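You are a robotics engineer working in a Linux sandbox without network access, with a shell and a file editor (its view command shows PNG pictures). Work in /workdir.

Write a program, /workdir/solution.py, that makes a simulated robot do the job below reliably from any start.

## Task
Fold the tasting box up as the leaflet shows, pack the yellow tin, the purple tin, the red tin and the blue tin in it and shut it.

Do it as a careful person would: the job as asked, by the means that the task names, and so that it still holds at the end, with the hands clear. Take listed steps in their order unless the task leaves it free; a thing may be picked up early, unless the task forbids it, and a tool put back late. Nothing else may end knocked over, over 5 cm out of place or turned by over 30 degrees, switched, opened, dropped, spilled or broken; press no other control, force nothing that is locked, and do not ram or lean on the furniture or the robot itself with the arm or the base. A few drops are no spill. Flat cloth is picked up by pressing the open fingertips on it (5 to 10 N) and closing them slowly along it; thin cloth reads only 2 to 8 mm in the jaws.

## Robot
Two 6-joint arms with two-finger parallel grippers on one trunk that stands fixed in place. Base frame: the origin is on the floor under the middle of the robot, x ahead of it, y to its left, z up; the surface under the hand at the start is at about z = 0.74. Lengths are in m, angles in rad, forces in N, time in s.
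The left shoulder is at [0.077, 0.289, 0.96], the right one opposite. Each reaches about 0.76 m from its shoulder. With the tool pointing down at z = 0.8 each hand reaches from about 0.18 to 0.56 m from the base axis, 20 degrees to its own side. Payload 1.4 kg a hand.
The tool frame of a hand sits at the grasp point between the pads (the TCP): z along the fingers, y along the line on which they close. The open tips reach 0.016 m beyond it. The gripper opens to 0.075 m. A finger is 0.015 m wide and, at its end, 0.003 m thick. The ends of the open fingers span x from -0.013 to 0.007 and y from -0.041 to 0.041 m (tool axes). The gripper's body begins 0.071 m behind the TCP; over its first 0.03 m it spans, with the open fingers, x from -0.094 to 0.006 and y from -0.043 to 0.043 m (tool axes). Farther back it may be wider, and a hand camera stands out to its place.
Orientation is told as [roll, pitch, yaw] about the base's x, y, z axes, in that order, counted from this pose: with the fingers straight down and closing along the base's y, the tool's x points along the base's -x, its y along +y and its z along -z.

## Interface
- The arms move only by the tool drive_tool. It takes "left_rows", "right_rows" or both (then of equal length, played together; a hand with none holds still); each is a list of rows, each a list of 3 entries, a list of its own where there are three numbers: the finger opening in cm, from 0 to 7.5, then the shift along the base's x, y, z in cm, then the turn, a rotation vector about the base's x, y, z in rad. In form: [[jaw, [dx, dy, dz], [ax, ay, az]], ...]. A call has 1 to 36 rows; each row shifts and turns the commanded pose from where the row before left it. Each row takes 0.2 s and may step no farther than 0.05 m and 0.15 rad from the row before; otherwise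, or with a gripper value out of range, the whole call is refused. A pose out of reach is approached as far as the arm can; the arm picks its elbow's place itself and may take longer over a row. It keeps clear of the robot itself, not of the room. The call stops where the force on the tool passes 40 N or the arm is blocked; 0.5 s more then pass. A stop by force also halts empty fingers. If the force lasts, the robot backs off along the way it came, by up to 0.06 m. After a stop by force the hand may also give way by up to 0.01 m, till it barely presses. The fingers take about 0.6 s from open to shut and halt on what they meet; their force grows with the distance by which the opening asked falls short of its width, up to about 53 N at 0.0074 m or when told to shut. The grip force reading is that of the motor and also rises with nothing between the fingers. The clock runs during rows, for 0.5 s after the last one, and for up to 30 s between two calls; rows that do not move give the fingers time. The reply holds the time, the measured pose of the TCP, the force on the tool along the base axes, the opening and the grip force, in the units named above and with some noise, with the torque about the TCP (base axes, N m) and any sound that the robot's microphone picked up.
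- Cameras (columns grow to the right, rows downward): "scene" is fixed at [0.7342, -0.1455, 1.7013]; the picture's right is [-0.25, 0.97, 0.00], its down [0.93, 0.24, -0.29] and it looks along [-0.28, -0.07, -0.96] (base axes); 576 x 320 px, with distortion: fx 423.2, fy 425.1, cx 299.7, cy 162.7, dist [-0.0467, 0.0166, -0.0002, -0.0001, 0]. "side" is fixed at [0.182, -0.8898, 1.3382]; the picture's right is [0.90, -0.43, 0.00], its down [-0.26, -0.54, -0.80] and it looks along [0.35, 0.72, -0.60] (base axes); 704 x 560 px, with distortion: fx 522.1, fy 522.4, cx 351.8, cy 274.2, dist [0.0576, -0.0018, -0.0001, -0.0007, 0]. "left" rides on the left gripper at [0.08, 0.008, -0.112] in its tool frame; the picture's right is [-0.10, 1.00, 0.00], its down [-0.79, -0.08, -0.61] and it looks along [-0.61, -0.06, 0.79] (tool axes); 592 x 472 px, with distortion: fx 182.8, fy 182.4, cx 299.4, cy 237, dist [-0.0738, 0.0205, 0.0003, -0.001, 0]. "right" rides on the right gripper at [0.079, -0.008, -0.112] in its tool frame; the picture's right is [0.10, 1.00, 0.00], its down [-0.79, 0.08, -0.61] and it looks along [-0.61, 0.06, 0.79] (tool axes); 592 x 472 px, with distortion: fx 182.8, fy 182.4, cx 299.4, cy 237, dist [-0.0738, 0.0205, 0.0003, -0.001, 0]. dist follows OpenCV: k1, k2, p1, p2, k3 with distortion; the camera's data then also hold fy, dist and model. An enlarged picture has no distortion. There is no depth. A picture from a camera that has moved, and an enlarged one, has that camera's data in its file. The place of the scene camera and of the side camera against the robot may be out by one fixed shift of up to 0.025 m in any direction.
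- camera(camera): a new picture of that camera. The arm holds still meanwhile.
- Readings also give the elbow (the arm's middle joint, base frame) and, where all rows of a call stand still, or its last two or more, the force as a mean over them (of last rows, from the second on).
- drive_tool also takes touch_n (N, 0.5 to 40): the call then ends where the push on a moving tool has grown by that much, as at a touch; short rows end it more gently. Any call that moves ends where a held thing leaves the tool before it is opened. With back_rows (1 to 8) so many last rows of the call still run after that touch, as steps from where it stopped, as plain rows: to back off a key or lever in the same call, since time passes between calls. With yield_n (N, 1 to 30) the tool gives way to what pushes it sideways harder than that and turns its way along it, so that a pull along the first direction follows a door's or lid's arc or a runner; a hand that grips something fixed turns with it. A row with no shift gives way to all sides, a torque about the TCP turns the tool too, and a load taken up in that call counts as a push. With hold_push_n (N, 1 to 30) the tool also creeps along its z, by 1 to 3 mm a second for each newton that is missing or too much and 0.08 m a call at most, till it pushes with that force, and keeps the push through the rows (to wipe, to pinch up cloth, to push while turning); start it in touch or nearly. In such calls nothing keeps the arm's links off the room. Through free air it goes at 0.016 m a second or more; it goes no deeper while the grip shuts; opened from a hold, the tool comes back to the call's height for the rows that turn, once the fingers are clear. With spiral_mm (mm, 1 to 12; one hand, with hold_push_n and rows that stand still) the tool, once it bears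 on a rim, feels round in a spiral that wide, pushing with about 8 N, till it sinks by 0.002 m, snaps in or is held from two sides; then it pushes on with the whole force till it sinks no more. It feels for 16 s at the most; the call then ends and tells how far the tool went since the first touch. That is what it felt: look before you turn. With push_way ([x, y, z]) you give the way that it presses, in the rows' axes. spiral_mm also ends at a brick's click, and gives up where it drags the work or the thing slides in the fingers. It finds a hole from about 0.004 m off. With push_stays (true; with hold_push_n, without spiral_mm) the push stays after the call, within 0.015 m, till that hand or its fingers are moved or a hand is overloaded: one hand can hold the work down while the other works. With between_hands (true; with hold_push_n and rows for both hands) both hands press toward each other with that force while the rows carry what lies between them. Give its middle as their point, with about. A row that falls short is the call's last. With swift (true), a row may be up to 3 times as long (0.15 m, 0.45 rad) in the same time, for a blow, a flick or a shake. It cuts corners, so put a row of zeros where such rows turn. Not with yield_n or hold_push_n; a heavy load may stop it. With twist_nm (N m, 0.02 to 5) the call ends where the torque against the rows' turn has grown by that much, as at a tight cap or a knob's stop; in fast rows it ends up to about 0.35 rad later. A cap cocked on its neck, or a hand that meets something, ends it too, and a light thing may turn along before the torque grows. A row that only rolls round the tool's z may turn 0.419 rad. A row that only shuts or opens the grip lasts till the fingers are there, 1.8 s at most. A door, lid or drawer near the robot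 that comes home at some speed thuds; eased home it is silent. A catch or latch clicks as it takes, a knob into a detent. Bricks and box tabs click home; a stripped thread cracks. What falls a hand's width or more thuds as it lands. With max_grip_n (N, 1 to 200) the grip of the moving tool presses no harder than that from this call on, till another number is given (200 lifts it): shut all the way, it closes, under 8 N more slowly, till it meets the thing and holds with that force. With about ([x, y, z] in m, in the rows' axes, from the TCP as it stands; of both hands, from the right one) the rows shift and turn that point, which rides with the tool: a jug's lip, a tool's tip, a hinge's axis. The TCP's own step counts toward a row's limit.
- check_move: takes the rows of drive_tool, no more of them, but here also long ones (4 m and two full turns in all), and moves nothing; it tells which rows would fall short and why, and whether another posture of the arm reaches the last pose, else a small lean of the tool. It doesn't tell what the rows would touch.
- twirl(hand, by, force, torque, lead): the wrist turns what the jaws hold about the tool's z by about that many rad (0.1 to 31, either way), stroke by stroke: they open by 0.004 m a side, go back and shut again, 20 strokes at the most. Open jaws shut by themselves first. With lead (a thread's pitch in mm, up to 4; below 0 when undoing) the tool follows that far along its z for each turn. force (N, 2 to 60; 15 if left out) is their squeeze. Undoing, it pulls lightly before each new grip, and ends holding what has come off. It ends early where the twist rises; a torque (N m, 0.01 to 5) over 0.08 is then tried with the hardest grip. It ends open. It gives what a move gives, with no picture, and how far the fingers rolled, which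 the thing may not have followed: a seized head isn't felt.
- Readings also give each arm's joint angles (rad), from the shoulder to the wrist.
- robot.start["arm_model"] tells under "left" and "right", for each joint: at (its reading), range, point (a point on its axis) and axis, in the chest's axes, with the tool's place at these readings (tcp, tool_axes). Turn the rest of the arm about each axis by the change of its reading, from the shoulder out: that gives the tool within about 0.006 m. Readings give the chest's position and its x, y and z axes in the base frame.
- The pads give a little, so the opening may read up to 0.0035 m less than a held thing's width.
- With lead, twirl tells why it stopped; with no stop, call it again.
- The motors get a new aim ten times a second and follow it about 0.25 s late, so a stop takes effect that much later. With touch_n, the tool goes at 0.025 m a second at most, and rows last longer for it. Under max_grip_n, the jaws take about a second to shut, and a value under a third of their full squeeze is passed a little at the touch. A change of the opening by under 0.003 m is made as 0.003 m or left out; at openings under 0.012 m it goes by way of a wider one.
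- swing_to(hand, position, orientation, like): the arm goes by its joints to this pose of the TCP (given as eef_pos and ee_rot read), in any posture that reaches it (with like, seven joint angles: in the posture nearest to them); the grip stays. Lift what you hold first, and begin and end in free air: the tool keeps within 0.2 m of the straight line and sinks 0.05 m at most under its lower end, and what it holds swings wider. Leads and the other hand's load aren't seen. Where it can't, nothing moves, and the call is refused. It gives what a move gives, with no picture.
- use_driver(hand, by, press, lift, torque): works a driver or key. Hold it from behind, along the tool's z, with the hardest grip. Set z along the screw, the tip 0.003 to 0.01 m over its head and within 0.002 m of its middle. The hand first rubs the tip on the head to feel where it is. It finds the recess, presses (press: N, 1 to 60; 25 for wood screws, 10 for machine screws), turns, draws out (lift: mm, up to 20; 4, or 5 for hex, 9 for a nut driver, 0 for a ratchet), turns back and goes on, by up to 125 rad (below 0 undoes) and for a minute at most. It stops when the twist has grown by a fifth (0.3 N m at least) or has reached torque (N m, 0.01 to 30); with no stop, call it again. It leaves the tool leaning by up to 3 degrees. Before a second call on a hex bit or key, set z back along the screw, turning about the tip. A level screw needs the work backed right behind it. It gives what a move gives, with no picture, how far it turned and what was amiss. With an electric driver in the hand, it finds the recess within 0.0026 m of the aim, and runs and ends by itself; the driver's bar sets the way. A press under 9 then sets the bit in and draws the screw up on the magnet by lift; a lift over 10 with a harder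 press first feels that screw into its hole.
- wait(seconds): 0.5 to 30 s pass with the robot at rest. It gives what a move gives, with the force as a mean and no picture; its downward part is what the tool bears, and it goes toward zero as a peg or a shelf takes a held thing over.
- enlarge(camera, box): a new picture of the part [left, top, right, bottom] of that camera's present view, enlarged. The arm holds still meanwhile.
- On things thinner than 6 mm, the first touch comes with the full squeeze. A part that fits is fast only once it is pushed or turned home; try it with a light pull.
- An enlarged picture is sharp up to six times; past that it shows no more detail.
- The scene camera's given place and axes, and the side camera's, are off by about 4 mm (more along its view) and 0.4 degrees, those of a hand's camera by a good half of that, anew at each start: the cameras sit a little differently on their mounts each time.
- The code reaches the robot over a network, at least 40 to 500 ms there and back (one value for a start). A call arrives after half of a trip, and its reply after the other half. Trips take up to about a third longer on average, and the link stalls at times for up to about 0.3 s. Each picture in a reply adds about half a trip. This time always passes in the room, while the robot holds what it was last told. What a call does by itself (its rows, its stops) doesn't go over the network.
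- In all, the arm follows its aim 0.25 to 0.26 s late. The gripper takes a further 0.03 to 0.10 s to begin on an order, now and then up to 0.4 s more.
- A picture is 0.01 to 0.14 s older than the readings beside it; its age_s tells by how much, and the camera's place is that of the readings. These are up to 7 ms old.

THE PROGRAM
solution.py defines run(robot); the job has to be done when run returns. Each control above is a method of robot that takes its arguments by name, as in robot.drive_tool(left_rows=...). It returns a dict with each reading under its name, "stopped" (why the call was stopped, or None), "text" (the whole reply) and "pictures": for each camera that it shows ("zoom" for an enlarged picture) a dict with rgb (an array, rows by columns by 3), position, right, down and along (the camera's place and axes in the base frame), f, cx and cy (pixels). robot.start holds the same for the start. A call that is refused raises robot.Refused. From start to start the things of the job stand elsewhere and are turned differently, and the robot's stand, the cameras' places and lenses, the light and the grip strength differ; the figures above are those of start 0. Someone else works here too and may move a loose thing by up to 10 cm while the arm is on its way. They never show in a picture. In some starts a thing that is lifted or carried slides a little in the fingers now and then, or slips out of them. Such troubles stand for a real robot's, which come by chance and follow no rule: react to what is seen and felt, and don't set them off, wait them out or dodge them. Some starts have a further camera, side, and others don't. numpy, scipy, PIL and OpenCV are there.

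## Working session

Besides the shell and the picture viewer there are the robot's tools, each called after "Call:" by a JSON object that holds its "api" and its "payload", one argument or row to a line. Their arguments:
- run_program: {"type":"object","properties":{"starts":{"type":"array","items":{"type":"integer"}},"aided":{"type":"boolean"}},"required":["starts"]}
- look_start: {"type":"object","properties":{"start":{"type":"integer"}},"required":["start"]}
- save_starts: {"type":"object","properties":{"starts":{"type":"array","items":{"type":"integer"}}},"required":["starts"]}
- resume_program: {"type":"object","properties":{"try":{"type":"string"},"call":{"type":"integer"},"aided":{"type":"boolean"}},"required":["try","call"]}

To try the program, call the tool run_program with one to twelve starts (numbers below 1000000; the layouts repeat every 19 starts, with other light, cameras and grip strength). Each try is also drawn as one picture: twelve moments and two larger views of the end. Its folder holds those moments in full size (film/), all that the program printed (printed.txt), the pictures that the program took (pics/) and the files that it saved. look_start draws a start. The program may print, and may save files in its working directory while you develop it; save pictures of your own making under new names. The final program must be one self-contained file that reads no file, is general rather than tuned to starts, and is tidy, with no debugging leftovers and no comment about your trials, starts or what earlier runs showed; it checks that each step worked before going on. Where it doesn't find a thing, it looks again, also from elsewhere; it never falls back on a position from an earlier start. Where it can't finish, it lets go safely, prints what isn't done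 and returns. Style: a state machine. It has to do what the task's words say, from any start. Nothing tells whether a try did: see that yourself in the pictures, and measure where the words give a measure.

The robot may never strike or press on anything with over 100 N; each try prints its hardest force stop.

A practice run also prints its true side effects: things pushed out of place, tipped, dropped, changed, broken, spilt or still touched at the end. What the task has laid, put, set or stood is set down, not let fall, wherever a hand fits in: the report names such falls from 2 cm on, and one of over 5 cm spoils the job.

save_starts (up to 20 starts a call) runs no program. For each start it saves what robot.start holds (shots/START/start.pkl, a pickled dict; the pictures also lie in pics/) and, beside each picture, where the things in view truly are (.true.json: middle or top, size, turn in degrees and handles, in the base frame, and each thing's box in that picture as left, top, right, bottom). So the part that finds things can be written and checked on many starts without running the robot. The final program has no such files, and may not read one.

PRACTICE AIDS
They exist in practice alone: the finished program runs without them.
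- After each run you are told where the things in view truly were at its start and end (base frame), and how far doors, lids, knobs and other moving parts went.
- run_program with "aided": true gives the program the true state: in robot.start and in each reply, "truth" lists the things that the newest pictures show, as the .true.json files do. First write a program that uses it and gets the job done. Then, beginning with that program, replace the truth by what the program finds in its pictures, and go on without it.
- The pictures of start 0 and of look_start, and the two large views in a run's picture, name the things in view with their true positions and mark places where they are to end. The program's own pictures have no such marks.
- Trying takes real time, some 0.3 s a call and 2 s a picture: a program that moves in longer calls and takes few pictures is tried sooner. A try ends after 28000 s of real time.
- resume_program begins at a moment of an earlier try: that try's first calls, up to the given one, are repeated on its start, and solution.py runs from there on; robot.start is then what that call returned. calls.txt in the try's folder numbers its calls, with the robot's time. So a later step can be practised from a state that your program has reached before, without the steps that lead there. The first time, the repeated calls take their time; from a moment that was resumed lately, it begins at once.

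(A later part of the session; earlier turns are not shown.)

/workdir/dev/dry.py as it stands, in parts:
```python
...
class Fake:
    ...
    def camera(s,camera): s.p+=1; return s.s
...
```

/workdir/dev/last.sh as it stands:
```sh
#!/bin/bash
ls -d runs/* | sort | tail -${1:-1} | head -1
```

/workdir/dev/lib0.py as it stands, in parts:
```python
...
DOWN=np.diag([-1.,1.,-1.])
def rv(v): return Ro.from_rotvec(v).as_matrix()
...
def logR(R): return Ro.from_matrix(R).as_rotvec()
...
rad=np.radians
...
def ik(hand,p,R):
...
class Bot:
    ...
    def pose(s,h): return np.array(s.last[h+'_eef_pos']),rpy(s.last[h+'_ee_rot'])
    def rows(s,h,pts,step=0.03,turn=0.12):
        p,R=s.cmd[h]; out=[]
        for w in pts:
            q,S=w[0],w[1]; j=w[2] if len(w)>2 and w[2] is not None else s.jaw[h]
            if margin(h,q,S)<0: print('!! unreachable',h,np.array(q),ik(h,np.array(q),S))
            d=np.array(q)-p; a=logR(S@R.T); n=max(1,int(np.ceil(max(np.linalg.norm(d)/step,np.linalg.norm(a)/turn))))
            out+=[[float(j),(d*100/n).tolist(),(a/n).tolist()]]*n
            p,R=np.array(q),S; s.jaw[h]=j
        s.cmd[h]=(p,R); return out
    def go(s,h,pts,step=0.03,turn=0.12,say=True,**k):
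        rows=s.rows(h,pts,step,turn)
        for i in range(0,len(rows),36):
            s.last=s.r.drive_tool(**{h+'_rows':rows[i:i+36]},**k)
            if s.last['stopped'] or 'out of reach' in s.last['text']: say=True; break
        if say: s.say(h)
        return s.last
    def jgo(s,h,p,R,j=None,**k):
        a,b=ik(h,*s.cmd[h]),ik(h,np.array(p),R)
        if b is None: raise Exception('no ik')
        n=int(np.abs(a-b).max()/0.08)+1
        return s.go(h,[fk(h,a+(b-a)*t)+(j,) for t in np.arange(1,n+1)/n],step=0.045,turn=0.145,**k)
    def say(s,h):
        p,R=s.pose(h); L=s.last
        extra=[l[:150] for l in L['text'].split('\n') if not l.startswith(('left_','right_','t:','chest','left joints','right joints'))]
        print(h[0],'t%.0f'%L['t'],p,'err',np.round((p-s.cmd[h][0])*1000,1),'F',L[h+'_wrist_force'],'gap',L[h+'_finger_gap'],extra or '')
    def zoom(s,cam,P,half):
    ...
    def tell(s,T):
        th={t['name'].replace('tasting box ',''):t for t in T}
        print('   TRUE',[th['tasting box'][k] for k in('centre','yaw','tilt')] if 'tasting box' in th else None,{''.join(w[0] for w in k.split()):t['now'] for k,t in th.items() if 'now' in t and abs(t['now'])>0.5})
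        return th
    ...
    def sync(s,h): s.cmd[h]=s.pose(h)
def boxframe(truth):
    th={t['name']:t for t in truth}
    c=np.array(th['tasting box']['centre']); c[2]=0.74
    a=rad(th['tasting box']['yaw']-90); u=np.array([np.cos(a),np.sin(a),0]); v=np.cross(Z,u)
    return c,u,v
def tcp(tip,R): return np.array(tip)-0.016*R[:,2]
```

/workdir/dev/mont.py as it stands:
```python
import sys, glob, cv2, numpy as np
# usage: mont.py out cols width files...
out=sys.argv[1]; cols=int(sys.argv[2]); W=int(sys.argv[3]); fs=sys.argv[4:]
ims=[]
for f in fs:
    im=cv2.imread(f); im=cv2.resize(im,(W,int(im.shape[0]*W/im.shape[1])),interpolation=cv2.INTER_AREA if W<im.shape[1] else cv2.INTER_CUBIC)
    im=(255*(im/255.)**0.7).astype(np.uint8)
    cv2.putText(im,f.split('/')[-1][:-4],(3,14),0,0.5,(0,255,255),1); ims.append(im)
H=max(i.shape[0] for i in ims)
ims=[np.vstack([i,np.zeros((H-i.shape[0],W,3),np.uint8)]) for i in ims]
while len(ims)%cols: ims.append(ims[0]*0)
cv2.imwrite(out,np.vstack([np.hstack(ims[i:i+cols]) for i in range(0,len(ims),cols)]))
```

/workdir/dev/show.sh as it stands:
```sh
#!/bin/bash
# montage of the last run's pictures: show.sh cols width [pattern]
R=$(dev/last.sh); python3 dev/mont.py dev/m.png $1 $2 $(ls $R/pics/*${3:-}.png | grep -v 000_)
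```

Call:
{"api": "run_program", "payload": {
  "starts": [14],
  "aided": true
}}

```text
start 14: the program ran to its end; ended at 30 s after 17 calls; force stops 0; side effects: tasting box is still touched; picture: runs/010_start14/film.png
truly, at the start (base frame, m): tasting box middle [0.311, -0.061, 0.741], turned 169.0 degrees; tin middle [0.237, 0.182, 0.756], turned 109.0 degrees; tasting box inside top [0.311, -0.063, 0.743], turned 169.0 degrees; tin middle [0.337, 0.193, 0.756], turned 121.0 degrees; tin middle [0.447, 0.299, 0.756], turned 118.0 degrees; tin middle [0.488, 0.197, 0.756], turned 111.0 degrees; tasting box right side middle [0.207, -0.04, 0.741], turned to -0.0 degrees (shut 90.0, open 0.0); tasting box back wall middle [0.29, -0.166, 0.741], turned to -0.0 degrees (shut 90.0, open 0.0); tasting box right back ear middle [0.186, -0.144, 0.741], turned to 0.0 degrees (shut 90.0, open 0.0); tasting box front wall middle [0.332, 0.044, 0.741], turned to -0.0 degrees (shut 90.0, open 0.0); tasting box right front ear middle [0.228, 0.065, 0.741], turned to -0.0 degrees (shut 90.0, open 0.0); tasting box wall top middle [0.338, 0.071, 0.741], turned to -0.0 degrees (shut 90.0, open 0.0); tasting box left side middle [0.416, -0.082, 0.741], turned to -0.0 degrees (shut 90.0, open 0.0); tasting box inner wall middle [0.343, 0.099, 0.741], turned to 0.0 degrees (shut 90.0, open 0.0); tasting box left back ear middle [0.395, -0.186, 0.741], turned to 0.0 degrees (shut 90.0, open 0.0); tasting box left front ear middle [0.437, 0.023, 0.741], turned to -0.0 degrees (shut 90.0, open 0.0)
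truly, at the end (base frame, m): tasting box middle [0.311, -0.062, 0.741], turned 169.0 degrees; tin middle [0.237, 0.182, 0.756], turned 109.0 degrees; tasting box inside top [0.311, -0.064, 0.743], turned 169.0 degrees; tin middle [0.337, 0.193, 0.756], turned 121.0 degrees; tin middle [0.447, 0.299, 0.756], turned 118.0 degrees; tin middle [0.488, 0.197, 0.756], turned 111.0 degrees; tasting box right side middle [0.207, -0.041, 0.742], turned to 0.3 degrees (shut 90.0, open 0.0); tasting box left side middle [0.416, -0.083, 0.742], turned to 0.4 degrees (shut 90.0, open 0.0); tasting box right front ear middle [0.228, 0.064, 0.742], turned to 0.0 degrees (shut 90.0, open 0.0); tasting box front wall middle [0.332, 0.043, 0.742], turned to 0.0 degrees (shut 90.0, open 0.0); tasting box left back ear middle [0.395, -0.187, 0.742], turned to -0.0 degrees (shut 90.0, open 0.0); tasting box wall top middle [0.338, 0.07, 0.742], turned to -0.0 degrees (shut 90.0, open 0.0); tasting box back wall middle [0.29, -0.167, 0.742], turned to 0.1 degrees (shut 90.0, open 0.0); tasting box left front ear middle [0.437, 0.022, 0.742], turned to -0.0 degrees (shut 90.0, open 0.0); tasting box right back ear middle [0.186, -0.145, 0.742], turned to 0.0 degrees (shut 90.0, open 0.0); tasting box inner wall middle [0.343, 0.098, 0.742], turned to -0.0 degrees (shut 90.0, open 0.0)
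truly, parts that move: tasting box right side turns from 90 (shut) to 0 (open) degrees: -0 at the start, -0 to 0.3 on the way, 0.3 at the end; tasting box back wall turns from 90 (shut) to 0 (open) degrees: -0 at the start, -0 to 0.1 on the way, 0.1 at the end; tasting box right back ear turns from 90 (shut) to 0 (open) degrees: 0 at the start, 0 to 0 on the way, 0 at the end; tasting box front wall turns from 90 (shut) to 0 (open) degrees: -0 at the start, -0 to -0 on the way, 0 at the end; tasting box right front ear turns from 90 (shut) to 0 (open) degrees: -0 at the start, -0 to -0 on the way, 0 at the end; tasting box wall top turns from 90 (shut) to 0 (open) degrees: -0 at the start, -0 to -0 on the way, -0 at the end; tasting box left side turns from 90 (shut) to 0 (open) degrees: -0 at the start, -0 to 0.4 on the way, 0.4 at the end; tasting box inner wall turns from 90 (shut) to 0 (open) degrees: 0 at the start, 0 to 0 on the way, -0 at the end
l t12 [ 0.2578 -0.0286  0.7596] err [ 1.3 -1.6 20.7] F [-1.6, 5.5, 15.2] gap 0.0 
[[-0.232  -0.9482 -0.2171]
 [-0.9581  0.1843  0.2191]
 [-0.1677  0.2588 -0.9513]]
r t18 [ 0.4399 -0.0883  0.7634] err [2.1 0.2 7. ] F [-1.7, -1.2, 4.5] gap 0.04 
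r t19 [ 0.4397 -0.0893  0.7642] err [ 1.9 -0.8  1.8] F [-1.4, 0.4, 1.1] gap 0.04 
r t21 [ 0.4208 -0.086   0.764 ] err [12.4 -3.2  1.6] F [3.0, -1.0, 1.1] gap 0.04 
r t23 [ 0.4183 -0.0852  0.7628] err [27.6 -5.9  0.4] F [5.9, -1.2, 1.0] gap 0.0403 
   TRUE [[0.311, -0.062, 0.741], 169.0, 0] {}
r t25 [ 0.3959 -0.0864  0.7782] err [ 5.2 -7.1 -4.2] F [1.8, 0.7, -1.3] gap 0.04 
   TRUE [[0.311, -0.062, 0.741], 169.0, 0] {}
r t27 [ 0.3832 -0.08    0.7907] err [ 4.  -2.9 -3.8] F [4.3, 1.7, -0.2] gap 0.04 
   TRUE [[0.311, -0.062, 0.741], 169.0, 0] {}
r t29 [ 0.3703 -0.0787  0.8019] err [ 4.1 -4.1 -3.8] F [0.4, 1.3, -0.3] gap 0.04 
   TRUE [[0.311, -0.062, 0.741], 169.0, 0] {}
```

```bash
cd /workdir; dev/show.sh 4 400
```

```text
(no output)
```

View /workdir/dev/m.png

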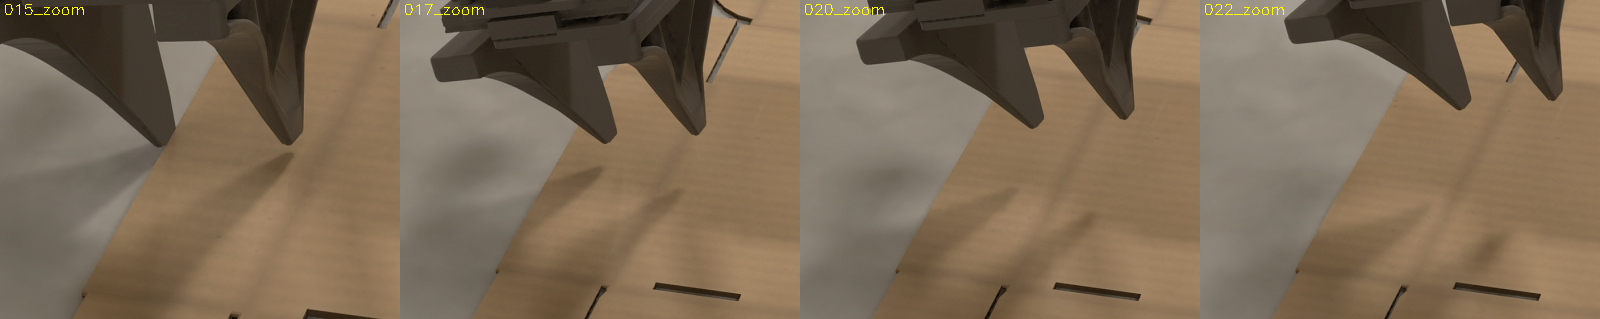

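```bash
cd /workdir; cat > dev/e3.py <<'EOF'
def run(robot):
    b=Bot(robot)
    c,u,v=boxframe(robot.start['truth'])
    B=lambda a,b_,w: c+(a*u+b_*v+w*Z)/1000
    yaw=np.arctan2(u[1],u[0])
    Rl=rv(rad(30)*v)@rv((yaw+np.pi)*Z)@DOWN
    b.jgo('right',[0.3,-0.25,0.9],rv(rad(70)*Z)@DOWN,say=False)
    b.jgo('left',tcp(B(15,-60,80),Rl),Rl,0,say=False)
    b.go('left',[(tcp(B(15,-60,20),Rl),Rl,0)],say=False)
    b.go('left',[(tcp(B(15,-60,-12),Rl),Rl,0)],step=0.005)
    J=3.0
    for tilt,lean,yw,push in[(20,0,0,35),(20,10,20,35),(35,0,0,35),(35,10,20,35),(50,0,0,35)]:
        print('VAR',tilt,lean,yw,push)
        Rr=rv(-rad(yw)*Z)@rv(-rad(tilt)*u)@rv(rad(lean)*-v)@rv(yaw*Z)@DOWN
        off=-Rr[:,1]*J/200*np.sign(Rr[:,1]@v)-Rr[:,0]*0.005*(lean>0)
        b.jgo('right',tcp(B(0,143,40),Rr)+off,Rr,J,say=False)
        b.go('right',[(tcp(B(0,143,10),Rr)+off,Rr),(tcp(B(0,143,-5),Rr)+off,Rr)],step=0.008)
        p=b.pose('right')[0]; p0=b.cmd['right'][0].copy(); p0[2]=p[2]-0.002
        p1=p0-v*push/1000
        b.go('right',[(p0,Rr),(p1,Rr)],step=0.006)
        b.zoom('right',B(0,131,0),0.03)
        b.go('right',[(p1+Z*0.025,Rr)],step=0.009)
        r=b.zoom('side',B(0,121,10),0.05)
        a=[t['now'] for t in b.last['truth'] if t['name']=='tasting box right side']
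        if a and a[0]>8: break
        b.go('right',[(p1+Z*0.04,Rr)],say=False)
EOF
cat dev/lib0.py dev/e3.py > solution.py; python3 dev/dry.py 4
```

```text
dry: calls 29 pics 15 t 46
```

Call:
{"api": "run_program", "payload": {
  "starts": [4],
  "aided": true
}}

```text
start 4: the program ran to its end; ended at 73 s after 44 calls; force stops 0; side effects: tasting box is still touched; picture: runs/011_start4/film.png
truly, at the start (base frame, m): tasting box middle [0.387, -0.037, 0.741], turned -159.0 degrees; tin middle [0.363, 0.294, 0.756], turned 99.0 degrees; tasting box inside top [0.388, -0.039, 0.743], turned -159.0 degrees; tin middle [0.378, 0.217, 0.756], turned -96.0 degrees; tin middle [0.57, 0.097, 0.756], turned -7.0 degrees; tin middle [0.475, 0.171, 0.756], turned -107.0 degrees; tasting box right side middle [0.288, -0.075, 0.741], turned to -0.0 degrees (shut 90.0, open 0.0); tasting box right back ear middle [0.326, -0.174, 0.741], turned to 0.0 degrees (shut 90.0, open 0.0); tasting box back wall middle [0.425, -0.137, 0.741], turned to -0.0 degrees (shut 90.0, open 0.0); tasting box right front ear middle [0.249, 0.026, 0.741], turned to -0.0 degrees (shut 90.0, open 0.0); tasting box front wall middle [0.349, 0.063, 0.741], turned to -0.0 degrees (shut 90.0, open 0.0); tasting box wall top middle [0.339, 0.089, 0.741], turned to -0.0 degrees (shut 90.0, open 0.0); tasting box left side middle [0.487, 0.001, 0.741], turned to -0.0 degrees (shut 90.0, open 0.0); tasting box right lid wing middle [0.373, -0.269, 0.741], turned to 0.0 degrees (shut 90.0, open 0.0); tasting box inner wall middle [0.329, 0.116, 0.741], turned to 0.0 degrees (shut 90.0, open 0.0); tasting box left back ear middle [0.525, -0.098, 0.741], turned to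 0.0 degrees (shut 90.0, open 0.0)
truly, at the end (base frame, m): tasting box middle [0.389, -0.039, 0.741], turned -159.0 degrees; tin middle [0.363, 0.294, 0.756], turned 99.0 degrees; tasting box inside top [0.39, -0.04, 0.743], turned -159.0 degrees; tin middle [0.378, 0.217, 0.756], turned -96.0 degrees; tin middle [0.57, 0.097, 0.756], turned -7.0 degrees; tin middle [0.475, 0.171, 0.756], turned -107.0 degrees; tasting box left side middle [0.489, -0.001, 0.742], turned to 0.0 degrees (shut 90.0, open 0.0); tasting box left front ear middle [0.451, 0.099, 0.742], turned to -0.0 degrees (shut 90.0, open 0.0); tasting box front wall middle [0.352, 0.061, 0.742], turned to 0.0 degrees (shut 90.0, open 0.0); tasting box wall top middle [0.342, 0.088, 0.742], turned to -0.0 degrees (shut 90.0, open 0.0); tasting box left back ear middle [0.526, -0.101, 0.742], turned to 0.0 degrees (shut 90.0, open 0.0); tasting box back wall middle [0.427, -0.139, 0.741], turned to 0.0 degrees (shut 90.0, open 0.0); tasting box inner wall middle [0.332, 0.114, 0.742], turned to 0.0 degrees (shut 90.0, open 0.0); tasting box right side middle [0.29, -0.076, 0.741], turned to -0.0 degrees (shut 90.0, open 0.0); tasting box right front ear middle [0.252, 0.024, 0.742], turned to 0.0 degrees (shut 90.0, open 0.0); tasting box right back ear middle [0.327, -0.176, 0.742], turned to 0.0 degrees (shut 90.0, open 0.0)
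truly, parts that move: tasting box right side turns from 90 (shut) to 0 (open) degrees: -0 at the start, -0 to -0 on the way, -0 at the end; tasting box right back ear turns from 90 (shut) to 0 (open) degrees: 0 at the start, 0 to 0 on the way, 0 at the end; tasting box back wall turns from 90 (shut) to 0 (open) degrees: -0 at the start, -0 to -0 on the way, 0 at the end; tasting box right front ear turns from 90 (shut) to 0 (open) degrees: -0 at the start, -0 to -0 on the way, 0 at the end; tasting box front wall turns from 90 (shut) to 0 (open) degrees: -0 at the start, -0 to -0 on the way, 0 at the end; tasting box wall top turns from 90 (shut) to 0 (open) degrees: -0 at the start, -0 to -0 on the way, -0 at the end; tasting box left side turns from 90 (shut) to 0 (open) degrees: -0 at the start, -0 to -0 on the way, 0 at the end; tasting box right lid wing turns from 90 (shut) to 0 (open) degrees: 0 at the start, 0 to 0 on the way, 0 at the end
l t12 [0.4378 0.0031 0.7537] err [ 3.  -2.9 11.8] F [1.2, -0.9, 3.2] gap 0.0 
VAR 20 0 0 35
r t15 [ 0.2711 -0.0974  0.8091] err [  9.6 -12.2   8.9] F [-0.3, 0.1, 0.0] gap 0.0304 ["right hand out of reach, approached as far as the arm can: row 10 (row 10: the arm would meet the robot's body; short by 0.016 m and 0.07 rad)"]
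r t17 [ 0.271  -0.097   0.7658] err [  9.5 -11.8  10.6] F [-3.0, -0.4, 7.1] gap 0.0304 
r t19 [ 0.3033 -0.0848  0.7716] err [  9.1 -12.2   7.8] F [-1.4, -1.4, 0.8] gap 0.0304 
   TRUE [[0.389, -0.038, 0.741], -159.0, 0] {}
r t22 [ 0.3021 -0.0872  0.7931] err [  7.9 -14.6   4.3] F [-0.3, -0.1, -2.1] gap 0.0304 
   TRUE [[0.389, -0.038, 0.741], -159.0, 0] {}
VAR 20 10 20 35
r t28 [ 0.2714 -0.0985  0.766 ] err [  9.5 -12.5  10.2] F [-1.5, -0.8, 5.7] gap 0.0303 
r t30 [ 0.3027 -0.0861  0.7716] err [  8.2 -12.7   7.6] F [-0.7, -0.9, 0.4] gap 0.0304 
   TRUE [[0.389, -0.038, 0.741], -159.0, 0] {}
r t33 [ 0.3027 -0.0873  0.7929] err [  8.2 -13.9   3.9] F [-0.8, -0.4, -0.9] gap 0.0304 
   TRUE [[0.389, -0.038, 0.741], -159.0, 0] {}
VAR 35 0 0 35
r t38 [ 0.2663 -0.0982  0.8071] err [  9.9 -11.1  50.4] F [0.5, -0.2, 0.4] gap 0.0304 ["right hand out of reach, approached as far as the arm can: row 1 (row 1: the arm would meet the robot's body; short by 0.006 m and 0.0 rad)"]
r t42 [ 0.2983 -0.0878  0.8559] err [  9.2 -13.2  50.8] F [-0.6, 0.5, 0.5] gap 0.0304 
   TRUE [[0.389, -0.038, 0.741], -159.0, 0] {}
r t45 [ 0.2981 -0.0874  0.8776] err [  9.  -12.8  47.5] F [0.7, 1.3, -1.5] gap 0.0304 
   TRUE [[0.389, -0.038, 0.741], -159.0, 0] {}
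VAR 35 10 20 35
r t50 [ 0.2659 -0.0964  0.8093] err [  9.7 -10.3  52.1] F [-0.2, 0.1, 0.9] gap 0.0304 
r t54 [ 0.2975 -0.085   0.8583] err [  8.6 -11.5  51. ] F [-1.3, -1.4, -0.8] gap 0.0304 
   TRUE [[0.389, -0.038, 0.741], -159.0, 0] {}
r t57 [ 0.2975 -0.0843  0.88  ] err [  8.6 -10.8  47.7] F [-0.1, -0.3, -1.9] gap 0.0304 
   TRUE [[0.389, -0.039, 0.741], -159.0, 0] {}
VAR 50 0 0 35
r t63 [ 0.2616 -0.099   0.8445] err [10.5 -9.8 87.7] F [-0.1, 0.6, 0.8] gap 0.0304 ["right hand out of reach, approached as far as the arm can: row 2 (row 2: the arm would meet the robot's body; short by 0.006 m and 0.0 rad)"]
r t68 [ 0.2911 -0.09    0.9277] err [  7.4 -13.4  85.2] F [0.2, -1.8, -2.3] gap 0.0304 
   TRUE [[0.389, -0.039, 0.741], -159.0, 0] {}
r t71 [ 0.293  -0.0894  0.9507] err [  9.3 -12.8  83.2] F [0.2, -0.1, -0.9] gap 0.0304 
   TRUE [[0.389, -0.039, 0.741], -159.0, 0] {}
```

```bash
cd /workdir; dev/show.sh 4 450 zoom
```

```text
(no output)
```

View /workdir/dev/m.png

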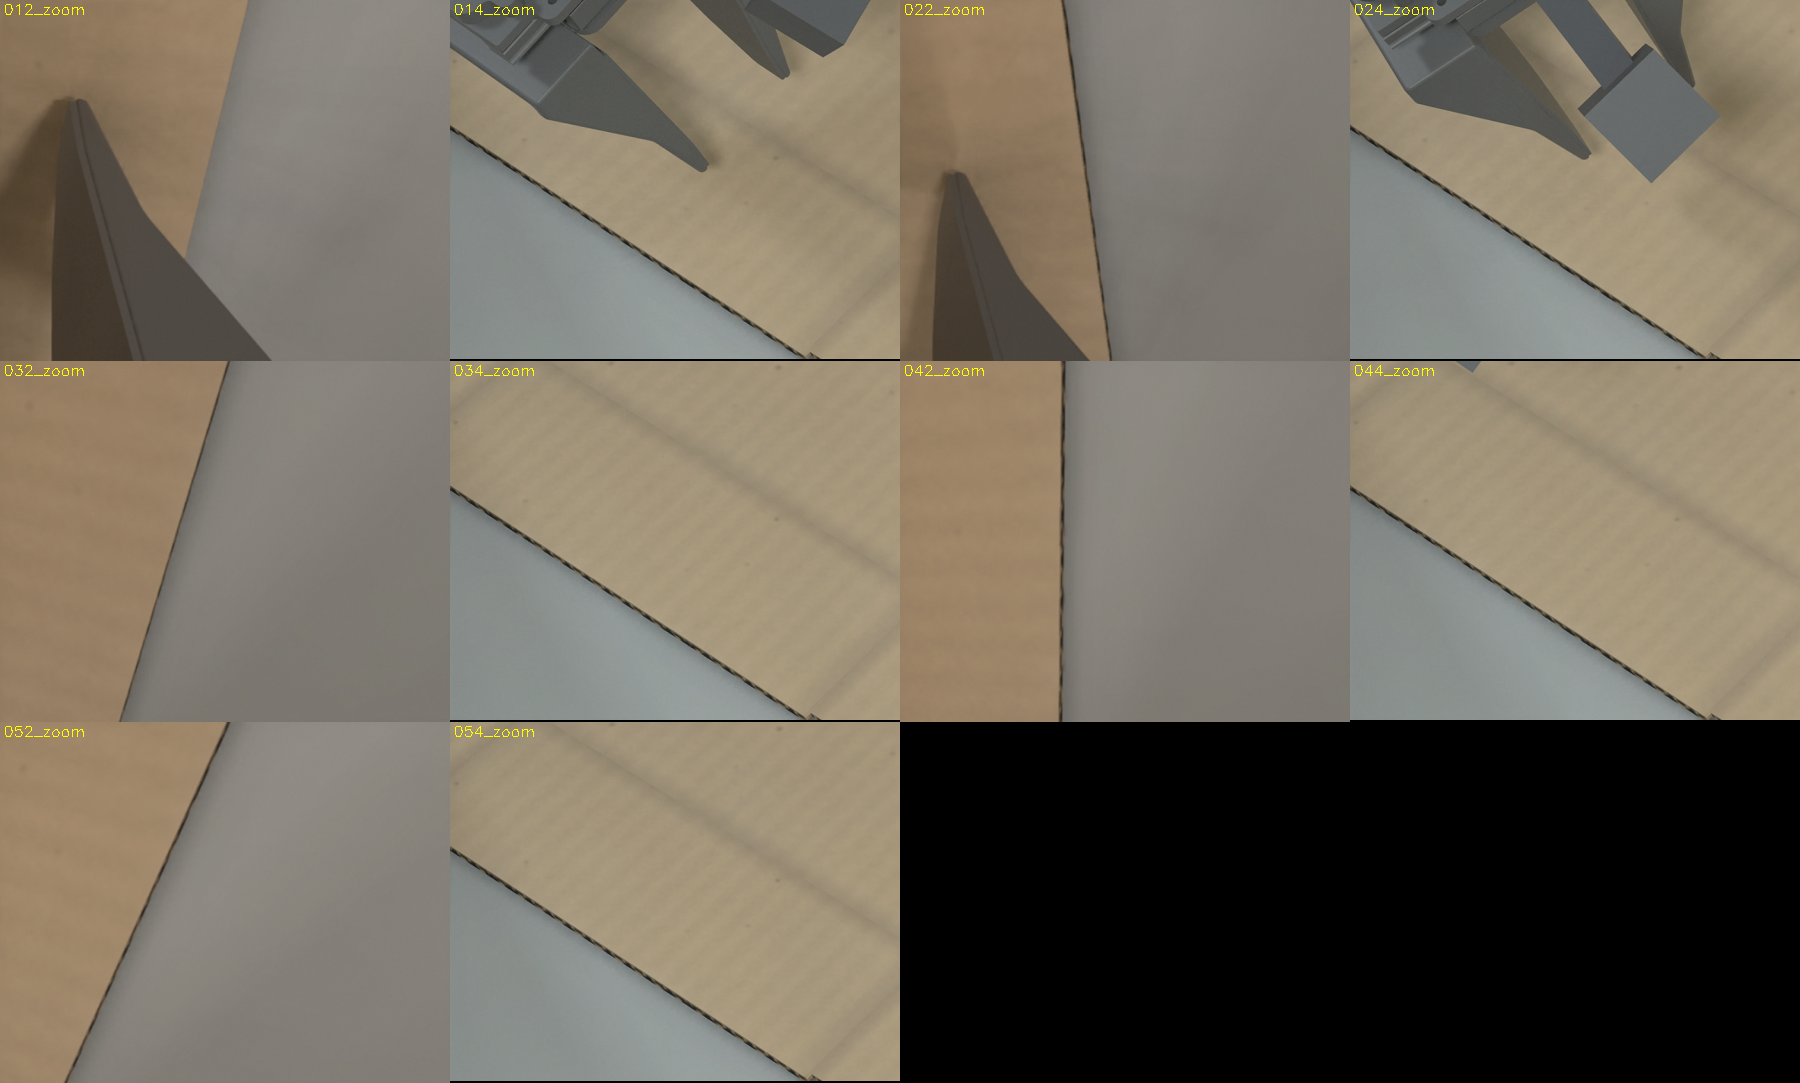

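```bash
cd /workdir; cat > dev/e4.py <<'EOF'
import re
def run(robot):
    b=Bot(robot)
    b.jgo('left',[0.35,0.4,0.9],DOWN,0,say=False)
    b.jgo('right',[0.38,-0.12,0.86],DOWN,0,say=False)
    res=[]
    def probe(h,p,R,d,n,j):
        p0,R0=b.cmd[h]
        rows=[[j,((np.array(p)-p0)*100).tolist(),logR(R@R0.T).tolist()]]+[[j,(np.array(d)*100).tolist(),[0,0,0]]]*n
        t=robot.check_move(**{h+'_rows':rows})['text']
        res.append((h,np.array(p),R,np.array(d),j,t,{k:b.cmd[k] for k in b.cmd},dict(b.jaw)))
        return t
    first=True
    for j in(0,7.5):
      for z in(0.76,0.82,0.88):
        for yaw in(0,45,90,135):
            out=[]
            for tilt in(-15,0,20,40):
                R=rv(-rad(tilt)*Y)@rv(rad(yaw)*Z)@DOWN
                t=probe('right',[0.38,-0.12,z],R,[-0.01,0,0],30,j)
                if first: print(t); first=False
                m=re.search(r'row (\d+): ([^;]*);',t)
                out.append((38-int(m.group(1))+2,m.group(2)[-10:]) if m else None)
            print(j,z,yaw,out)
    b.jgo('left',[0.38,0.0,0.85],rv(rad(-25)*X)@rv(rad(-90)*Z)@DOWN,0)
    b.jgo('right',[0.38,-0.25,0.85],DOWN,0)
    for j in(0,7.5):
      for dx in(-0.1,-0.05,0,0.05,0.1):
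        for yaw in(0,90):
            out=[]
            for tilt in(0,20,40):
                R=rv(rad(tilt)*X)@rv(rad(yaw)*Z)@DOWN
                t=probe('right',[0.38+dx,-0.25,0.85],R,[0,0.01,0],32,j)
                m=re.search(r'row (\d+): ([^;]*);',t)
                out.append((-25+int(m.group(1))-2,m.group(2)[-10:]) if m else None)
            print(j,dx,yaw,out)
    print(t)
    pickle.dump(res,open('probe.pkl','wb'))
EOF
cat dev/lib0.py dev/e4.py > solution.py
```

```text
(no output)
```

Call:
{"api": "run_program", "payload": {
  "starts": [8]
}}

```text
start 8: the program ran to its end; ended at 25 s after 160 calls; force stops 0; side effects: none; picture: runs/012_start8/film.png
truly, at the start (base frame, m): tasting box middle [0.496, -0.223, 0.741], turned 164.0 degrees; tin middle [0.383, 0.092, 0.756], turned -69.0 degrees; tasting box inside top [0.496, -0.224, 0.743], turned 164.0 degrees; tin middle [0.372, 0.196, 0.756], turned -14.0 degrees; tin middle [0.468, 0.054, 0.756], turned -77.0 degrees; tin middle [0.576, 0.051, 0.756], turned 11.0 degrees; tasting box right front ear middle [0.423, -0.09, 0.741], turned to -0.0 degrees (shut 90.0, open 0.0); tasting box right side middle [0.393, -0.194, 0.741], turned to -0.0 degrees (shut 90.0, open 0.0); tasting box right back ear middle [0.365, -0.296, 0.741], turned to 0.0 degrees (shut 90.0, open 0.0); tasting box front wall middle [0.525, -0.12, 0.741], turned to -0.0 degrees (shut 90.0, open 0.0); tasting box wall top middle [0.533, -0.092, 0.741], turned to -0.0 degrees (shut 90.0, open 0.0); tasting box inner wall middle [0.54, -0.065, 0.741], turned to 0.0 degrees (shut 90.0, open 0.0); tasting box back wall middle [0.467, -0.325, 0.741], turned to -0.0 degrees (shut 90.0, open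 0.0); tasting box right lid wing middle [0.346, -0.4, 0.741], turned to 0.0 degrees (shut 90.0, open 0.0); tasting box left front ear middle [0.628, -0.148, 0.741], turned to -0.0 degrees (shut 90.0, open 0.0); tasting box left side middle [0.599, -0.251, 0.741], turned to -0.0 degrees (shut 90.0, open 0.0)
truly, at the end (base frame, m): tasting box middle [0.496, -0.223, 0.741], turned 164.0 degrees; tin middle [0.383, 0.092, 0.756], turned -69.0 degrees; tasting box inside top [0.496, -0.224, 0.743], turned 164.0 degrees; tin middle [0.372, 0.196, 0.756], turned -14.0 degrees; tin middle [0.468, 0.054, 0.756], turned -77.0 degrees; tin middle [0.576, 0.051, 0.756], turned 11.0 degrees; tasting box right back ear middle [0.365, -0.296, 0.741], turned to 0.0 degrees (shut 90.0, open 0.0); tasting box right side middle [0.393, -0.194, 0.741], turned to -0.0 degrees (shut 90.0, open 0.0); tasting box right front ear middle [0.423, -0.09, 0.741], turned to -0.0 degrees (shut 90.0, open 0.0); tasting box back wall middle [0.467, -0.325, 0.741], turned to -0.0 degrees (shut 90.0, open 0.0); tasting box right lid wing middle [0.346, -0.4, 0.741], turned to 0.0 degrees (shut 90.0, open 0.0); tasting box inner wall middle [0.54, -0.065, 0.741], turned to 0.0 degrees (shut 90.0, open 0.0); tasting box lid middle [0.44, -0.423, 0.741], turned to 0.0 degrees (shut 90.0, open 0.0); tasting box wall top middle [0.533, -0.092, 0.741], turned to -0.0 degrees (shut 90.0, open 0.0); tasting box front wall middle [0.525, -0.12, 0.741], turned to -0.0 degrees (shut 90.0, open 0.0); tasting box left back ear middle [0.57, -0.354, 0.741], turned to 0.0 degrees (shut 90.0, open 0.0)
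truly, parts that move: tasting box right front ear turns from 90 (shut) to 0 (open) degrees: -0 at the start, -0 to -0 on the way, -0 at the end; tasting box right side turns from 90 (shut) to 0 (open) degrees: -0 at the start, -0 to -0 on the way, -0 at the end; tasting box right back ear turns from 90 (shut) to 0 (open) degrees: 0 at the start, 0 to 0 on the way, 0 at the end; tasting box front wall turns from 90 (shut) to 0 (open) degrees: -0 at the start, -0 to -0 on the way, -0 at the end; tasting box wall top turns from 90 (shut) to 0 (open) degrees: -0 at the start, -0 to -0 on the way, -0 at the end; tasting box inner wall turns from 90 (shut) to 0 (open) degrees: 0 at the start, 0 to 0 on the way, 0 at the end; tasting box back wall turns from 90 (shut) to 0 (open) degrees: -0 at the start, -0 to -0 on the way, -0 at the end; tasting box right lid wing turns from 90 (shut) to 0 (open) degrees: 0 at the start, 0 to 0 on the way, 0 at the end
), (28, "bot's body")]
7.5 0.76 135 [(24, "bot's body"), (26, "bot's body"), (28, "bot's body"), (33, "bot's body")]
7.5 0.82 0 [(18, "bot's body"), (17, "bot's body"), (19, "bot's body"), (32, "bot's body")]
7.5 0.82 45 [(18, "bot's body"), (18, "bot's body"), (20, "bot's body"), (24, "bot's body")]
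7.5 0.82 90 [(17, "bot's body"), (18, "bot's body"), (20, "bot's body"), (25, "bot's body")]
7.5 0.82 135 [(20, "bot's body"), (22, "bot's body"), (28, "bot's body"), (29, "bot's body")]
7.5 0.88 0 [None, None, None, None]
7.5 0.88 45 [None, None, None, (11, "bot's body")]
7.5 0.88 90 [None, None, None, (13, "bot's body")]
7.5 0.88 135 [None, None, (12, "bot's body"), (16, "bot's body")]
l t17 [0.3798 0.0004 0.8518] err [-0.2  0.4  1.8] F [0.8, 0.1, 0.4] gap 0.0 
r t19 [ 0.3788 -0.2505  0.8488] err [-1.2 -0.5 -1.2] F [3.2, 0.4, -0.6] gap 0.0 
0 -0.1 0 [(-11, ' other arm'), (-3, ' other arm'), (0, ' other arm')]
0 -0.1 90 [(-11, ' other arm'), (-4, ' other arm'), (2, ' other arm')]
0 -0.05 0 [(-12, ' other arm'), (-6, ' other arm'), (0, ' other arm')]
0 -0.05 90 [(-15, ' other arm'), (-8, ' other arm'), (-2, ' other arm')]
0 0 0 [(-9, ' other arm'), (-4, ' other arm'), (1, ' other arm')]
0 0 90 [(-16, ' other arm'), (-10, ' other arm'), (-5, ' other arm')]
0 0.05 0 [(-7, ' other arm'), (-2, ' other arm'), (2, ' other arm')]
0 0.05 90 [(-14, ' other arm'), (-7, ' other arm'), (-1, ' other arm')]
0 0.1 0 [(-6, ' shoulder)'), (3, 'is posture'), None]
0 0.1 90 [(-11, ' other arm'), (-5, ' other arm'), (0, ' other arm')]
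7.5 -0.1 0 [(-11, ' other arm'), (-3, ' other arm'), (0, ' other arm')]
7.5 -0.1 90 [(-11, ' other arm'), (-4, ' other arm'), (2, ' other arm')]
7.5 -0.05 0 [(-12, ' other arm'), (-6, ' other arm'), (0, ' other arm')]
7.5 -0.05 90 [(-15, ' other arm'), (-8, ' other arm'), (-2, ' other arm')]
7.5 0 0 [(-9, ' other arm'), (-4, ' other arm'), (1, ' other arm')]
7.5 0 90 [(-16, ' other arm'), (-10, ' other arm'), (-5, ' other arm')]
7.5 0.05 0 [(-7, ' other arm'), (-2, ' other arm'), (2, ' other arm')]
7.5 0.05 90 [(-14, ' other arm'), (-7, ' other arm'), (-1, ' other arm')]
7.5 0.1 0 [(-6, ' shoulder)'), (3, 'is posture'), None]
7.5 0.1 90 [(-11, ' other arm'), (-5, ' other arm'), (0, ' other arm')]
right hand would fall short: row 27, 28, 29, 30, 31, 32, 33 (row 27: the arm would meet the other arm; short by 0.01 m and 0.0 rad; no clear posture reaches the last pose from here; it does with the tool turned by [0.524, 0.0, 0.0] rad about the base axes)
```

```bash
cd /workdir; R=$(dev/last.sh); head -30 $R/printed.txt | cut -c1-600
```

```text
right hand would fall short: row 24, 25, 26, 27, 28, 29, 30, 31 (row 24: the arm would meet the robot's body; short by 0.012 m and 0.0 rad; no clear posture reaches the last pose from here)
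0 0.76 0 [(16, "bot's body"), (17, "bot's body"), (30, "bot's body"), (32, "bot's body")]
0 0.76 45 [(18, "bot's body"), (20, "bot's body"), (28, "bot's body"), (30, "bot's body")]
0 0.76 90 [(19, "bot's body"), (21, "bot's body"), (24, "bot's body"), (28, "bot's body")]
0 0.76 135 [(24, "bot's body"), (26, "bot's body"), (28, "bot's body"), (33, "bot's body")]
0 0.82 0 [(18, "bot's body"), (17, "bot's body"), (19, "bot's body"), (32, "bot's body")]
0 0.82 45 [(18, "bot's body"), (18, "bot's body"), (20, "bot's body"), (24, "bot's body")]
0 0.82 90 [(17, "bot's body"), (18, "bot's body"), (20, "bot's body"), (25, "bot's body")]
0 0.82 135 [(20, "bot's body"), (22, "bot's body"), (28, "bot's body"), (29, "bot's body")]
0 0.88 0 [None, None, None, None]
0 0.88 45 [None, None, None, (11, "bot's body")]
0 0.88 90 [None, None, None, (13, "bot's body")]
0 0.88 135 [None, None, (12, "bot's body"), (16, "bot's body")]
7.5 0.76 0 [(16, "bot's body"), (17, "bot's body"), (30, "bot's body"), (32, "bot's body")]
7.5 0.76 45 [(18, "bot's body"), (20, "bot's body"), (28, "bot's body"), (30, "bot's body")]
7.5 0.76 90 [(19, "bot's body"), (21, "bot's body"), (24, "bot's body"), (28, "bot's body")]
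7.5 0.76 135 [(24, "bot's body"), (26, "bot's body"), (28, "bot's body"), (33, "bot's body")]
7.5 0.82 0 [(18, "bot's body"), (17, "bot's body"), (19, "bot's body"), (32, "bot's body")]
7.5 0.82 45 [(18, "bot's body"), (18, "bot's body"), (20, "bot's body"), (24, "bot's body")]
7.5 0.82 90 [(17, "bot's body"), (18, "bot's body"), (20, "bot's body"), (25, "bot's body")]
7.5 0.82 135 [(20, "bot's body"), (22, "bot's body"), (28, "bot's body"), (29, "bot's body")]
7.5 0.88 0 [None, None, None, None]
7.5 0.88 45 [None, None, None, (11, "bot's body")]
7.5 0.88 90 [None, None, None, (13, "bot's body")]
7.5 0.88 135 [None, None, (12, "bot's body"), (16, "bot's body")]
l t17 [0.3798 0.0004 0.8518] err [-0.2  0.4  1.8] F [0.8, 0.1, 0.4] gap 0.0 
r t19 [ 0.3788 -0.2505  0.8488] err [-1.2 -0.5 -1.2] F [3.2, 0.4, -0.6] gap 0.0 
0 -0.1 0 [(-11, ' other arm'), (-3, ' other arm'), (0, ' other arm')]
0 -0.1 90 [(-11, ' other arm'), (-4, ' other arm'), (2, ' other arm')]
0 -0.05 0 [(-12, ' other arm'), (-6, ' other arm'), (0, ' other arm')]
```

```bash
cd /workdir; cat >> dev/lib0.py <<'EOF'
def hand_balls(h,jaw):
    g=jaw*5; S=[]
    for s in(-1,1):
        for x,z,y,r in[(4,13,1.3,3),(-3,13,1.3,3),(3,3,2.5,4),(-13,3,2.5,4),(-5,3,2.5,4),(2,-10,4,5),(-24,-10,4,5),(-11,-10,4,5),(0,-25,7,7),(-18,-25,7,7),(-36,-25,7,7),(-3,-42,11,10),(-27,-42,11,10),(-50,-42,10,9),(-6,-62,14,13),(-32,-62,14,13),(-58,-62,14,13),(-85,-66,13,11)]:
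            S.append((x,s*(g+y),z,r))
    for x in(-82,-57,-31,-6):
        for y in(-34,0,34): S.append((x,y,-81,13))
    S+=[(-44,0,z,30) for z in(-110,-135,-160,-175)]+[(-82,0,-100,16)]
    cy=8 if h=='left' else -8
    S+=[(x,cy,-125,8) for x in(0,20,40,60)]+[(88,cy,-121,17)]
    return np.array(S)/1000
def balls(h,p,R,jaw):
    S=hand_balls(h,jaw); P=p+S[:,:3]@R.T; r=S[:,3]
    q=ik(h,p,R)
    if q is None: return P,r
    s=1 if h=='left' else -1
    A=rv(q[0]*Z); sh=np.array([0.06,0.3*s,0.96])+A@[0.02,0,0]
    A=A@rv(q[1]*Y); el=sh+A@[0,0,0.264]
    A=A@rv((q[2]-np.pi/2)*Y); w4=el+A@[0.245,0,0.06]; e2=el+A@[0.03,0,0.06]
    A=A@rv(q[3]*Y); w5=w4+A@[0.074,0,0]
    E=[w5+A@[0,0,0.06],w5+A@[0,0,0.03],w4+A@[0.035,0,0.04],w4+A@[0,0.015,0],w4-A@[0,0.015,0]]+[w4+(e2-w4)*t for t in np.linspace(0.15,1,6)]+[el]
    return np.vstack([P,E]),np.r_[r,[0.036]*len(E)]
def beam_gap(P,r):
    d=np.maximum(np.maximum(P-[0.14,0.42,0.84],[-0.1,-0.42,0.78]-P),0)
    return (np.linalg.norm(d,axis=1)-r).min()
def arm_gap(A,B): return (np.linalg.norm(A[0][:,None]-B[0][None],axis=2)-A[1][:,None]-B[1][None]).min()
EOF
cat > dev/fitcol.py <<'EOF'
exec(open('dev/lib0.py').read())
import re
res=pickle.load(open('runs/012_start8/probe.pkl','rb'))
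a=[];b=[]
for h,p,R,d,j,t,cmd,jaw in res:
    m=re.search(r'row (\d+): ([^;]*);',t)
    if not m or j>0: continue
    n=int(m.group(1)); sh=float(re.search(r'short by ([\d.]+)',t).group(1))
    Bs=[balls(h,p+d*k,R,0) for k in(n-2,n-1)]
    if 'body' in m.group(2): a.append([round(beam_gap(*B)*1000) for B in Bs])
    elif 'other' in m.group(2): b.append([round(arm_gap(B,balls('left',*cmd['left'],0))*1000) for B in Bs])
print(a);print(b)
EOF
python3 dev/fitcol.py
```

```text
[[18, 9], [23, 13], [19, 9], [18, 8], [29, 19], [24, 17], [31, 21], [22, 12], [26, 16], [23, 13], [27, 17], [27, 19], [33, 24], [25, 15], [22, 12], [34, 25], [30, 20], [23, 13], [34, 25], [21, 13], [30, 20], [28, 19], [34, 25], [19, 19], [22, 12], [26, 17], [29, 20], [25, 17], [32, 23], [35, 26], [32, 25], [22, 12], [25, 25], [26, 26], [24, 24], [30, 27]]
[[7, -1], [-18, -20], [-21, -14], [9, 5], [6, 1], [9, 4], [14, 3], [-12, -13], [-20, -23], [0, -7], [-18, -18], [-20, -26], [-6, -7], [-12, -15], [-13, -15], [5, -4], [-15, -22], [-19, -22], [7, 1], [-2, -11], [-1, -10], [-7, -9], [-18, -18], [-26, -26], [12, 9], [7, 6], [7, 1]]
```

```bash
cd /workdir; python3 - <<'EOF'
s=open('dev/lib0.py').read()
s=s.replace("""            d=np.array(q)-p; a=logR(S@R.T)""","""            o='left' if h=='right' else 'right'; A=balls(h,np.array(q),S,max(j,s.jaw[h])); g=(beam_gap(*A),arm_gap(A,balls(o,*s.cmd[o],s.jaw[o])))
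            if g[0]<0.025 or g[1]<0.01: print('!! gap',h,np.array(q),np.array(g))
            d=np.array(q)-p; a=logR(S@R.T)""")
s=s.replace("""'out of reach' in s.last['text']: say=True; break""","""'out of reach' in s.last['text']: s.say(h); s.sync(h); say=False; break""")
open('dev/lib0.py','w').write(s)
s=open('dev/e3.py').read()
s=s.replace("""    yaw=np.arctan2(u[1],u[0])
    Rl=""","""    yaw=np.arctan2(u[1],u[0])
    Rr=rv(rad(-20)*Z)@rv(rad(10)*-Y)@DOWN
    b.jgo('right',tcp(B(0,0,60),Rr),Rr,7.5,say=False)
    b.go('right',[(tcp(B(0,0,20),Rr),Rr),(tcp(B(0,0,-6),Rr),Rr)],step=0.006)
    b.go('right',[(tcp(B(0,0,-6)+[0.03,0,0],Rr),rv(rad(15)*Z)@Rr)],step=0.004,turn=0.03)
    b.go('right',[(tcp(B(0,0,60)+[0.03,0,0],Rr),rv(rad(15)*Z)@Rr)],step=0.01)
    T=robot.camera(camera='side')['truth']; b.tell(T)
    c,u,v=boxframe(T)
    yaw=np.arctan2(u[1],u[0])
    Rl=""")
s=s.replace("[(20,0,0,35),(20,10,20,35),(35,0,0,35),(35,10,20,35),(50,0,0,35)]","[(10,0,0,35),(10,10,20,35),(20,0,0,35),(20,10,20,35),(32,0,0,35)]")
s=s.replace("rv(-rad(yw)*Z)@rv(-rad(tilt)*u)","rv(rad(yw)*Z)@rv(-rad(tilt)*u)").replace("B(15,-60,-12)","B(15,-60,-20)").replace("B(15,-60,80)","B(15,-60,60)")
s=s.replace("b.jgo('right',[0.3,-0.25,0.9]","b.jgo('right',[0.33,-0.25,0.85]")
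open('dev/e3.py','w').write(s)
EOF
cat dev/lib0.py dev/e3.py > solution.py; python3 dev/dry.py 7
```

```text
!! gap right [ 0.3236 -0.1269  0.8261] [0.1472 0.0021]
!! gap right [ 0.3152 -0.1012  0.8198] [ 0.1357 -0.0029]
!! gap right [ 0.3043 -0.0756  0.8131] [ 0.1212 -0.0007]
!! gap right [ 0.2909 -0.0505  0.806 ] [0.1042 0.0021]
!! gap right [ 0.2749 -0.0262  0.7984] [0.0847 0.0088]
!! gap right [ 0.3078 -0.0382  0.7764] [0.1126 0.0062]
!! gap right [ 0.3078 -0.0382  0.7914] [ 0.1147 -0.0042]
!! gap right [ 0.3001 -0.0332  0.793 ] [0.1058 0.0052]
!! gap right [ 0.2766 -0.0267  0.7982] [0.0743 0.0086]
!! gap right [ 0.2717 -0.025   0.8002] [0.0685 0.0041]
dry: calls 33 pics 16 t 58
```

```bash
cd /workdir; sed -i 's/B(15,-60/B(20,-65/g; s/B(0,143/B(-15,143/g; s/B(0,131/B(-15,131/; s/Rl=rv(rad(30)\*v)/Rl=rv(rad(38)*v)/' dev/e3.py; cat dev/lib0.py dev/e3.py > solution.py; python3 dev/dry.py 7
```

```text
dry: calls 33 pics 16 t 58
```

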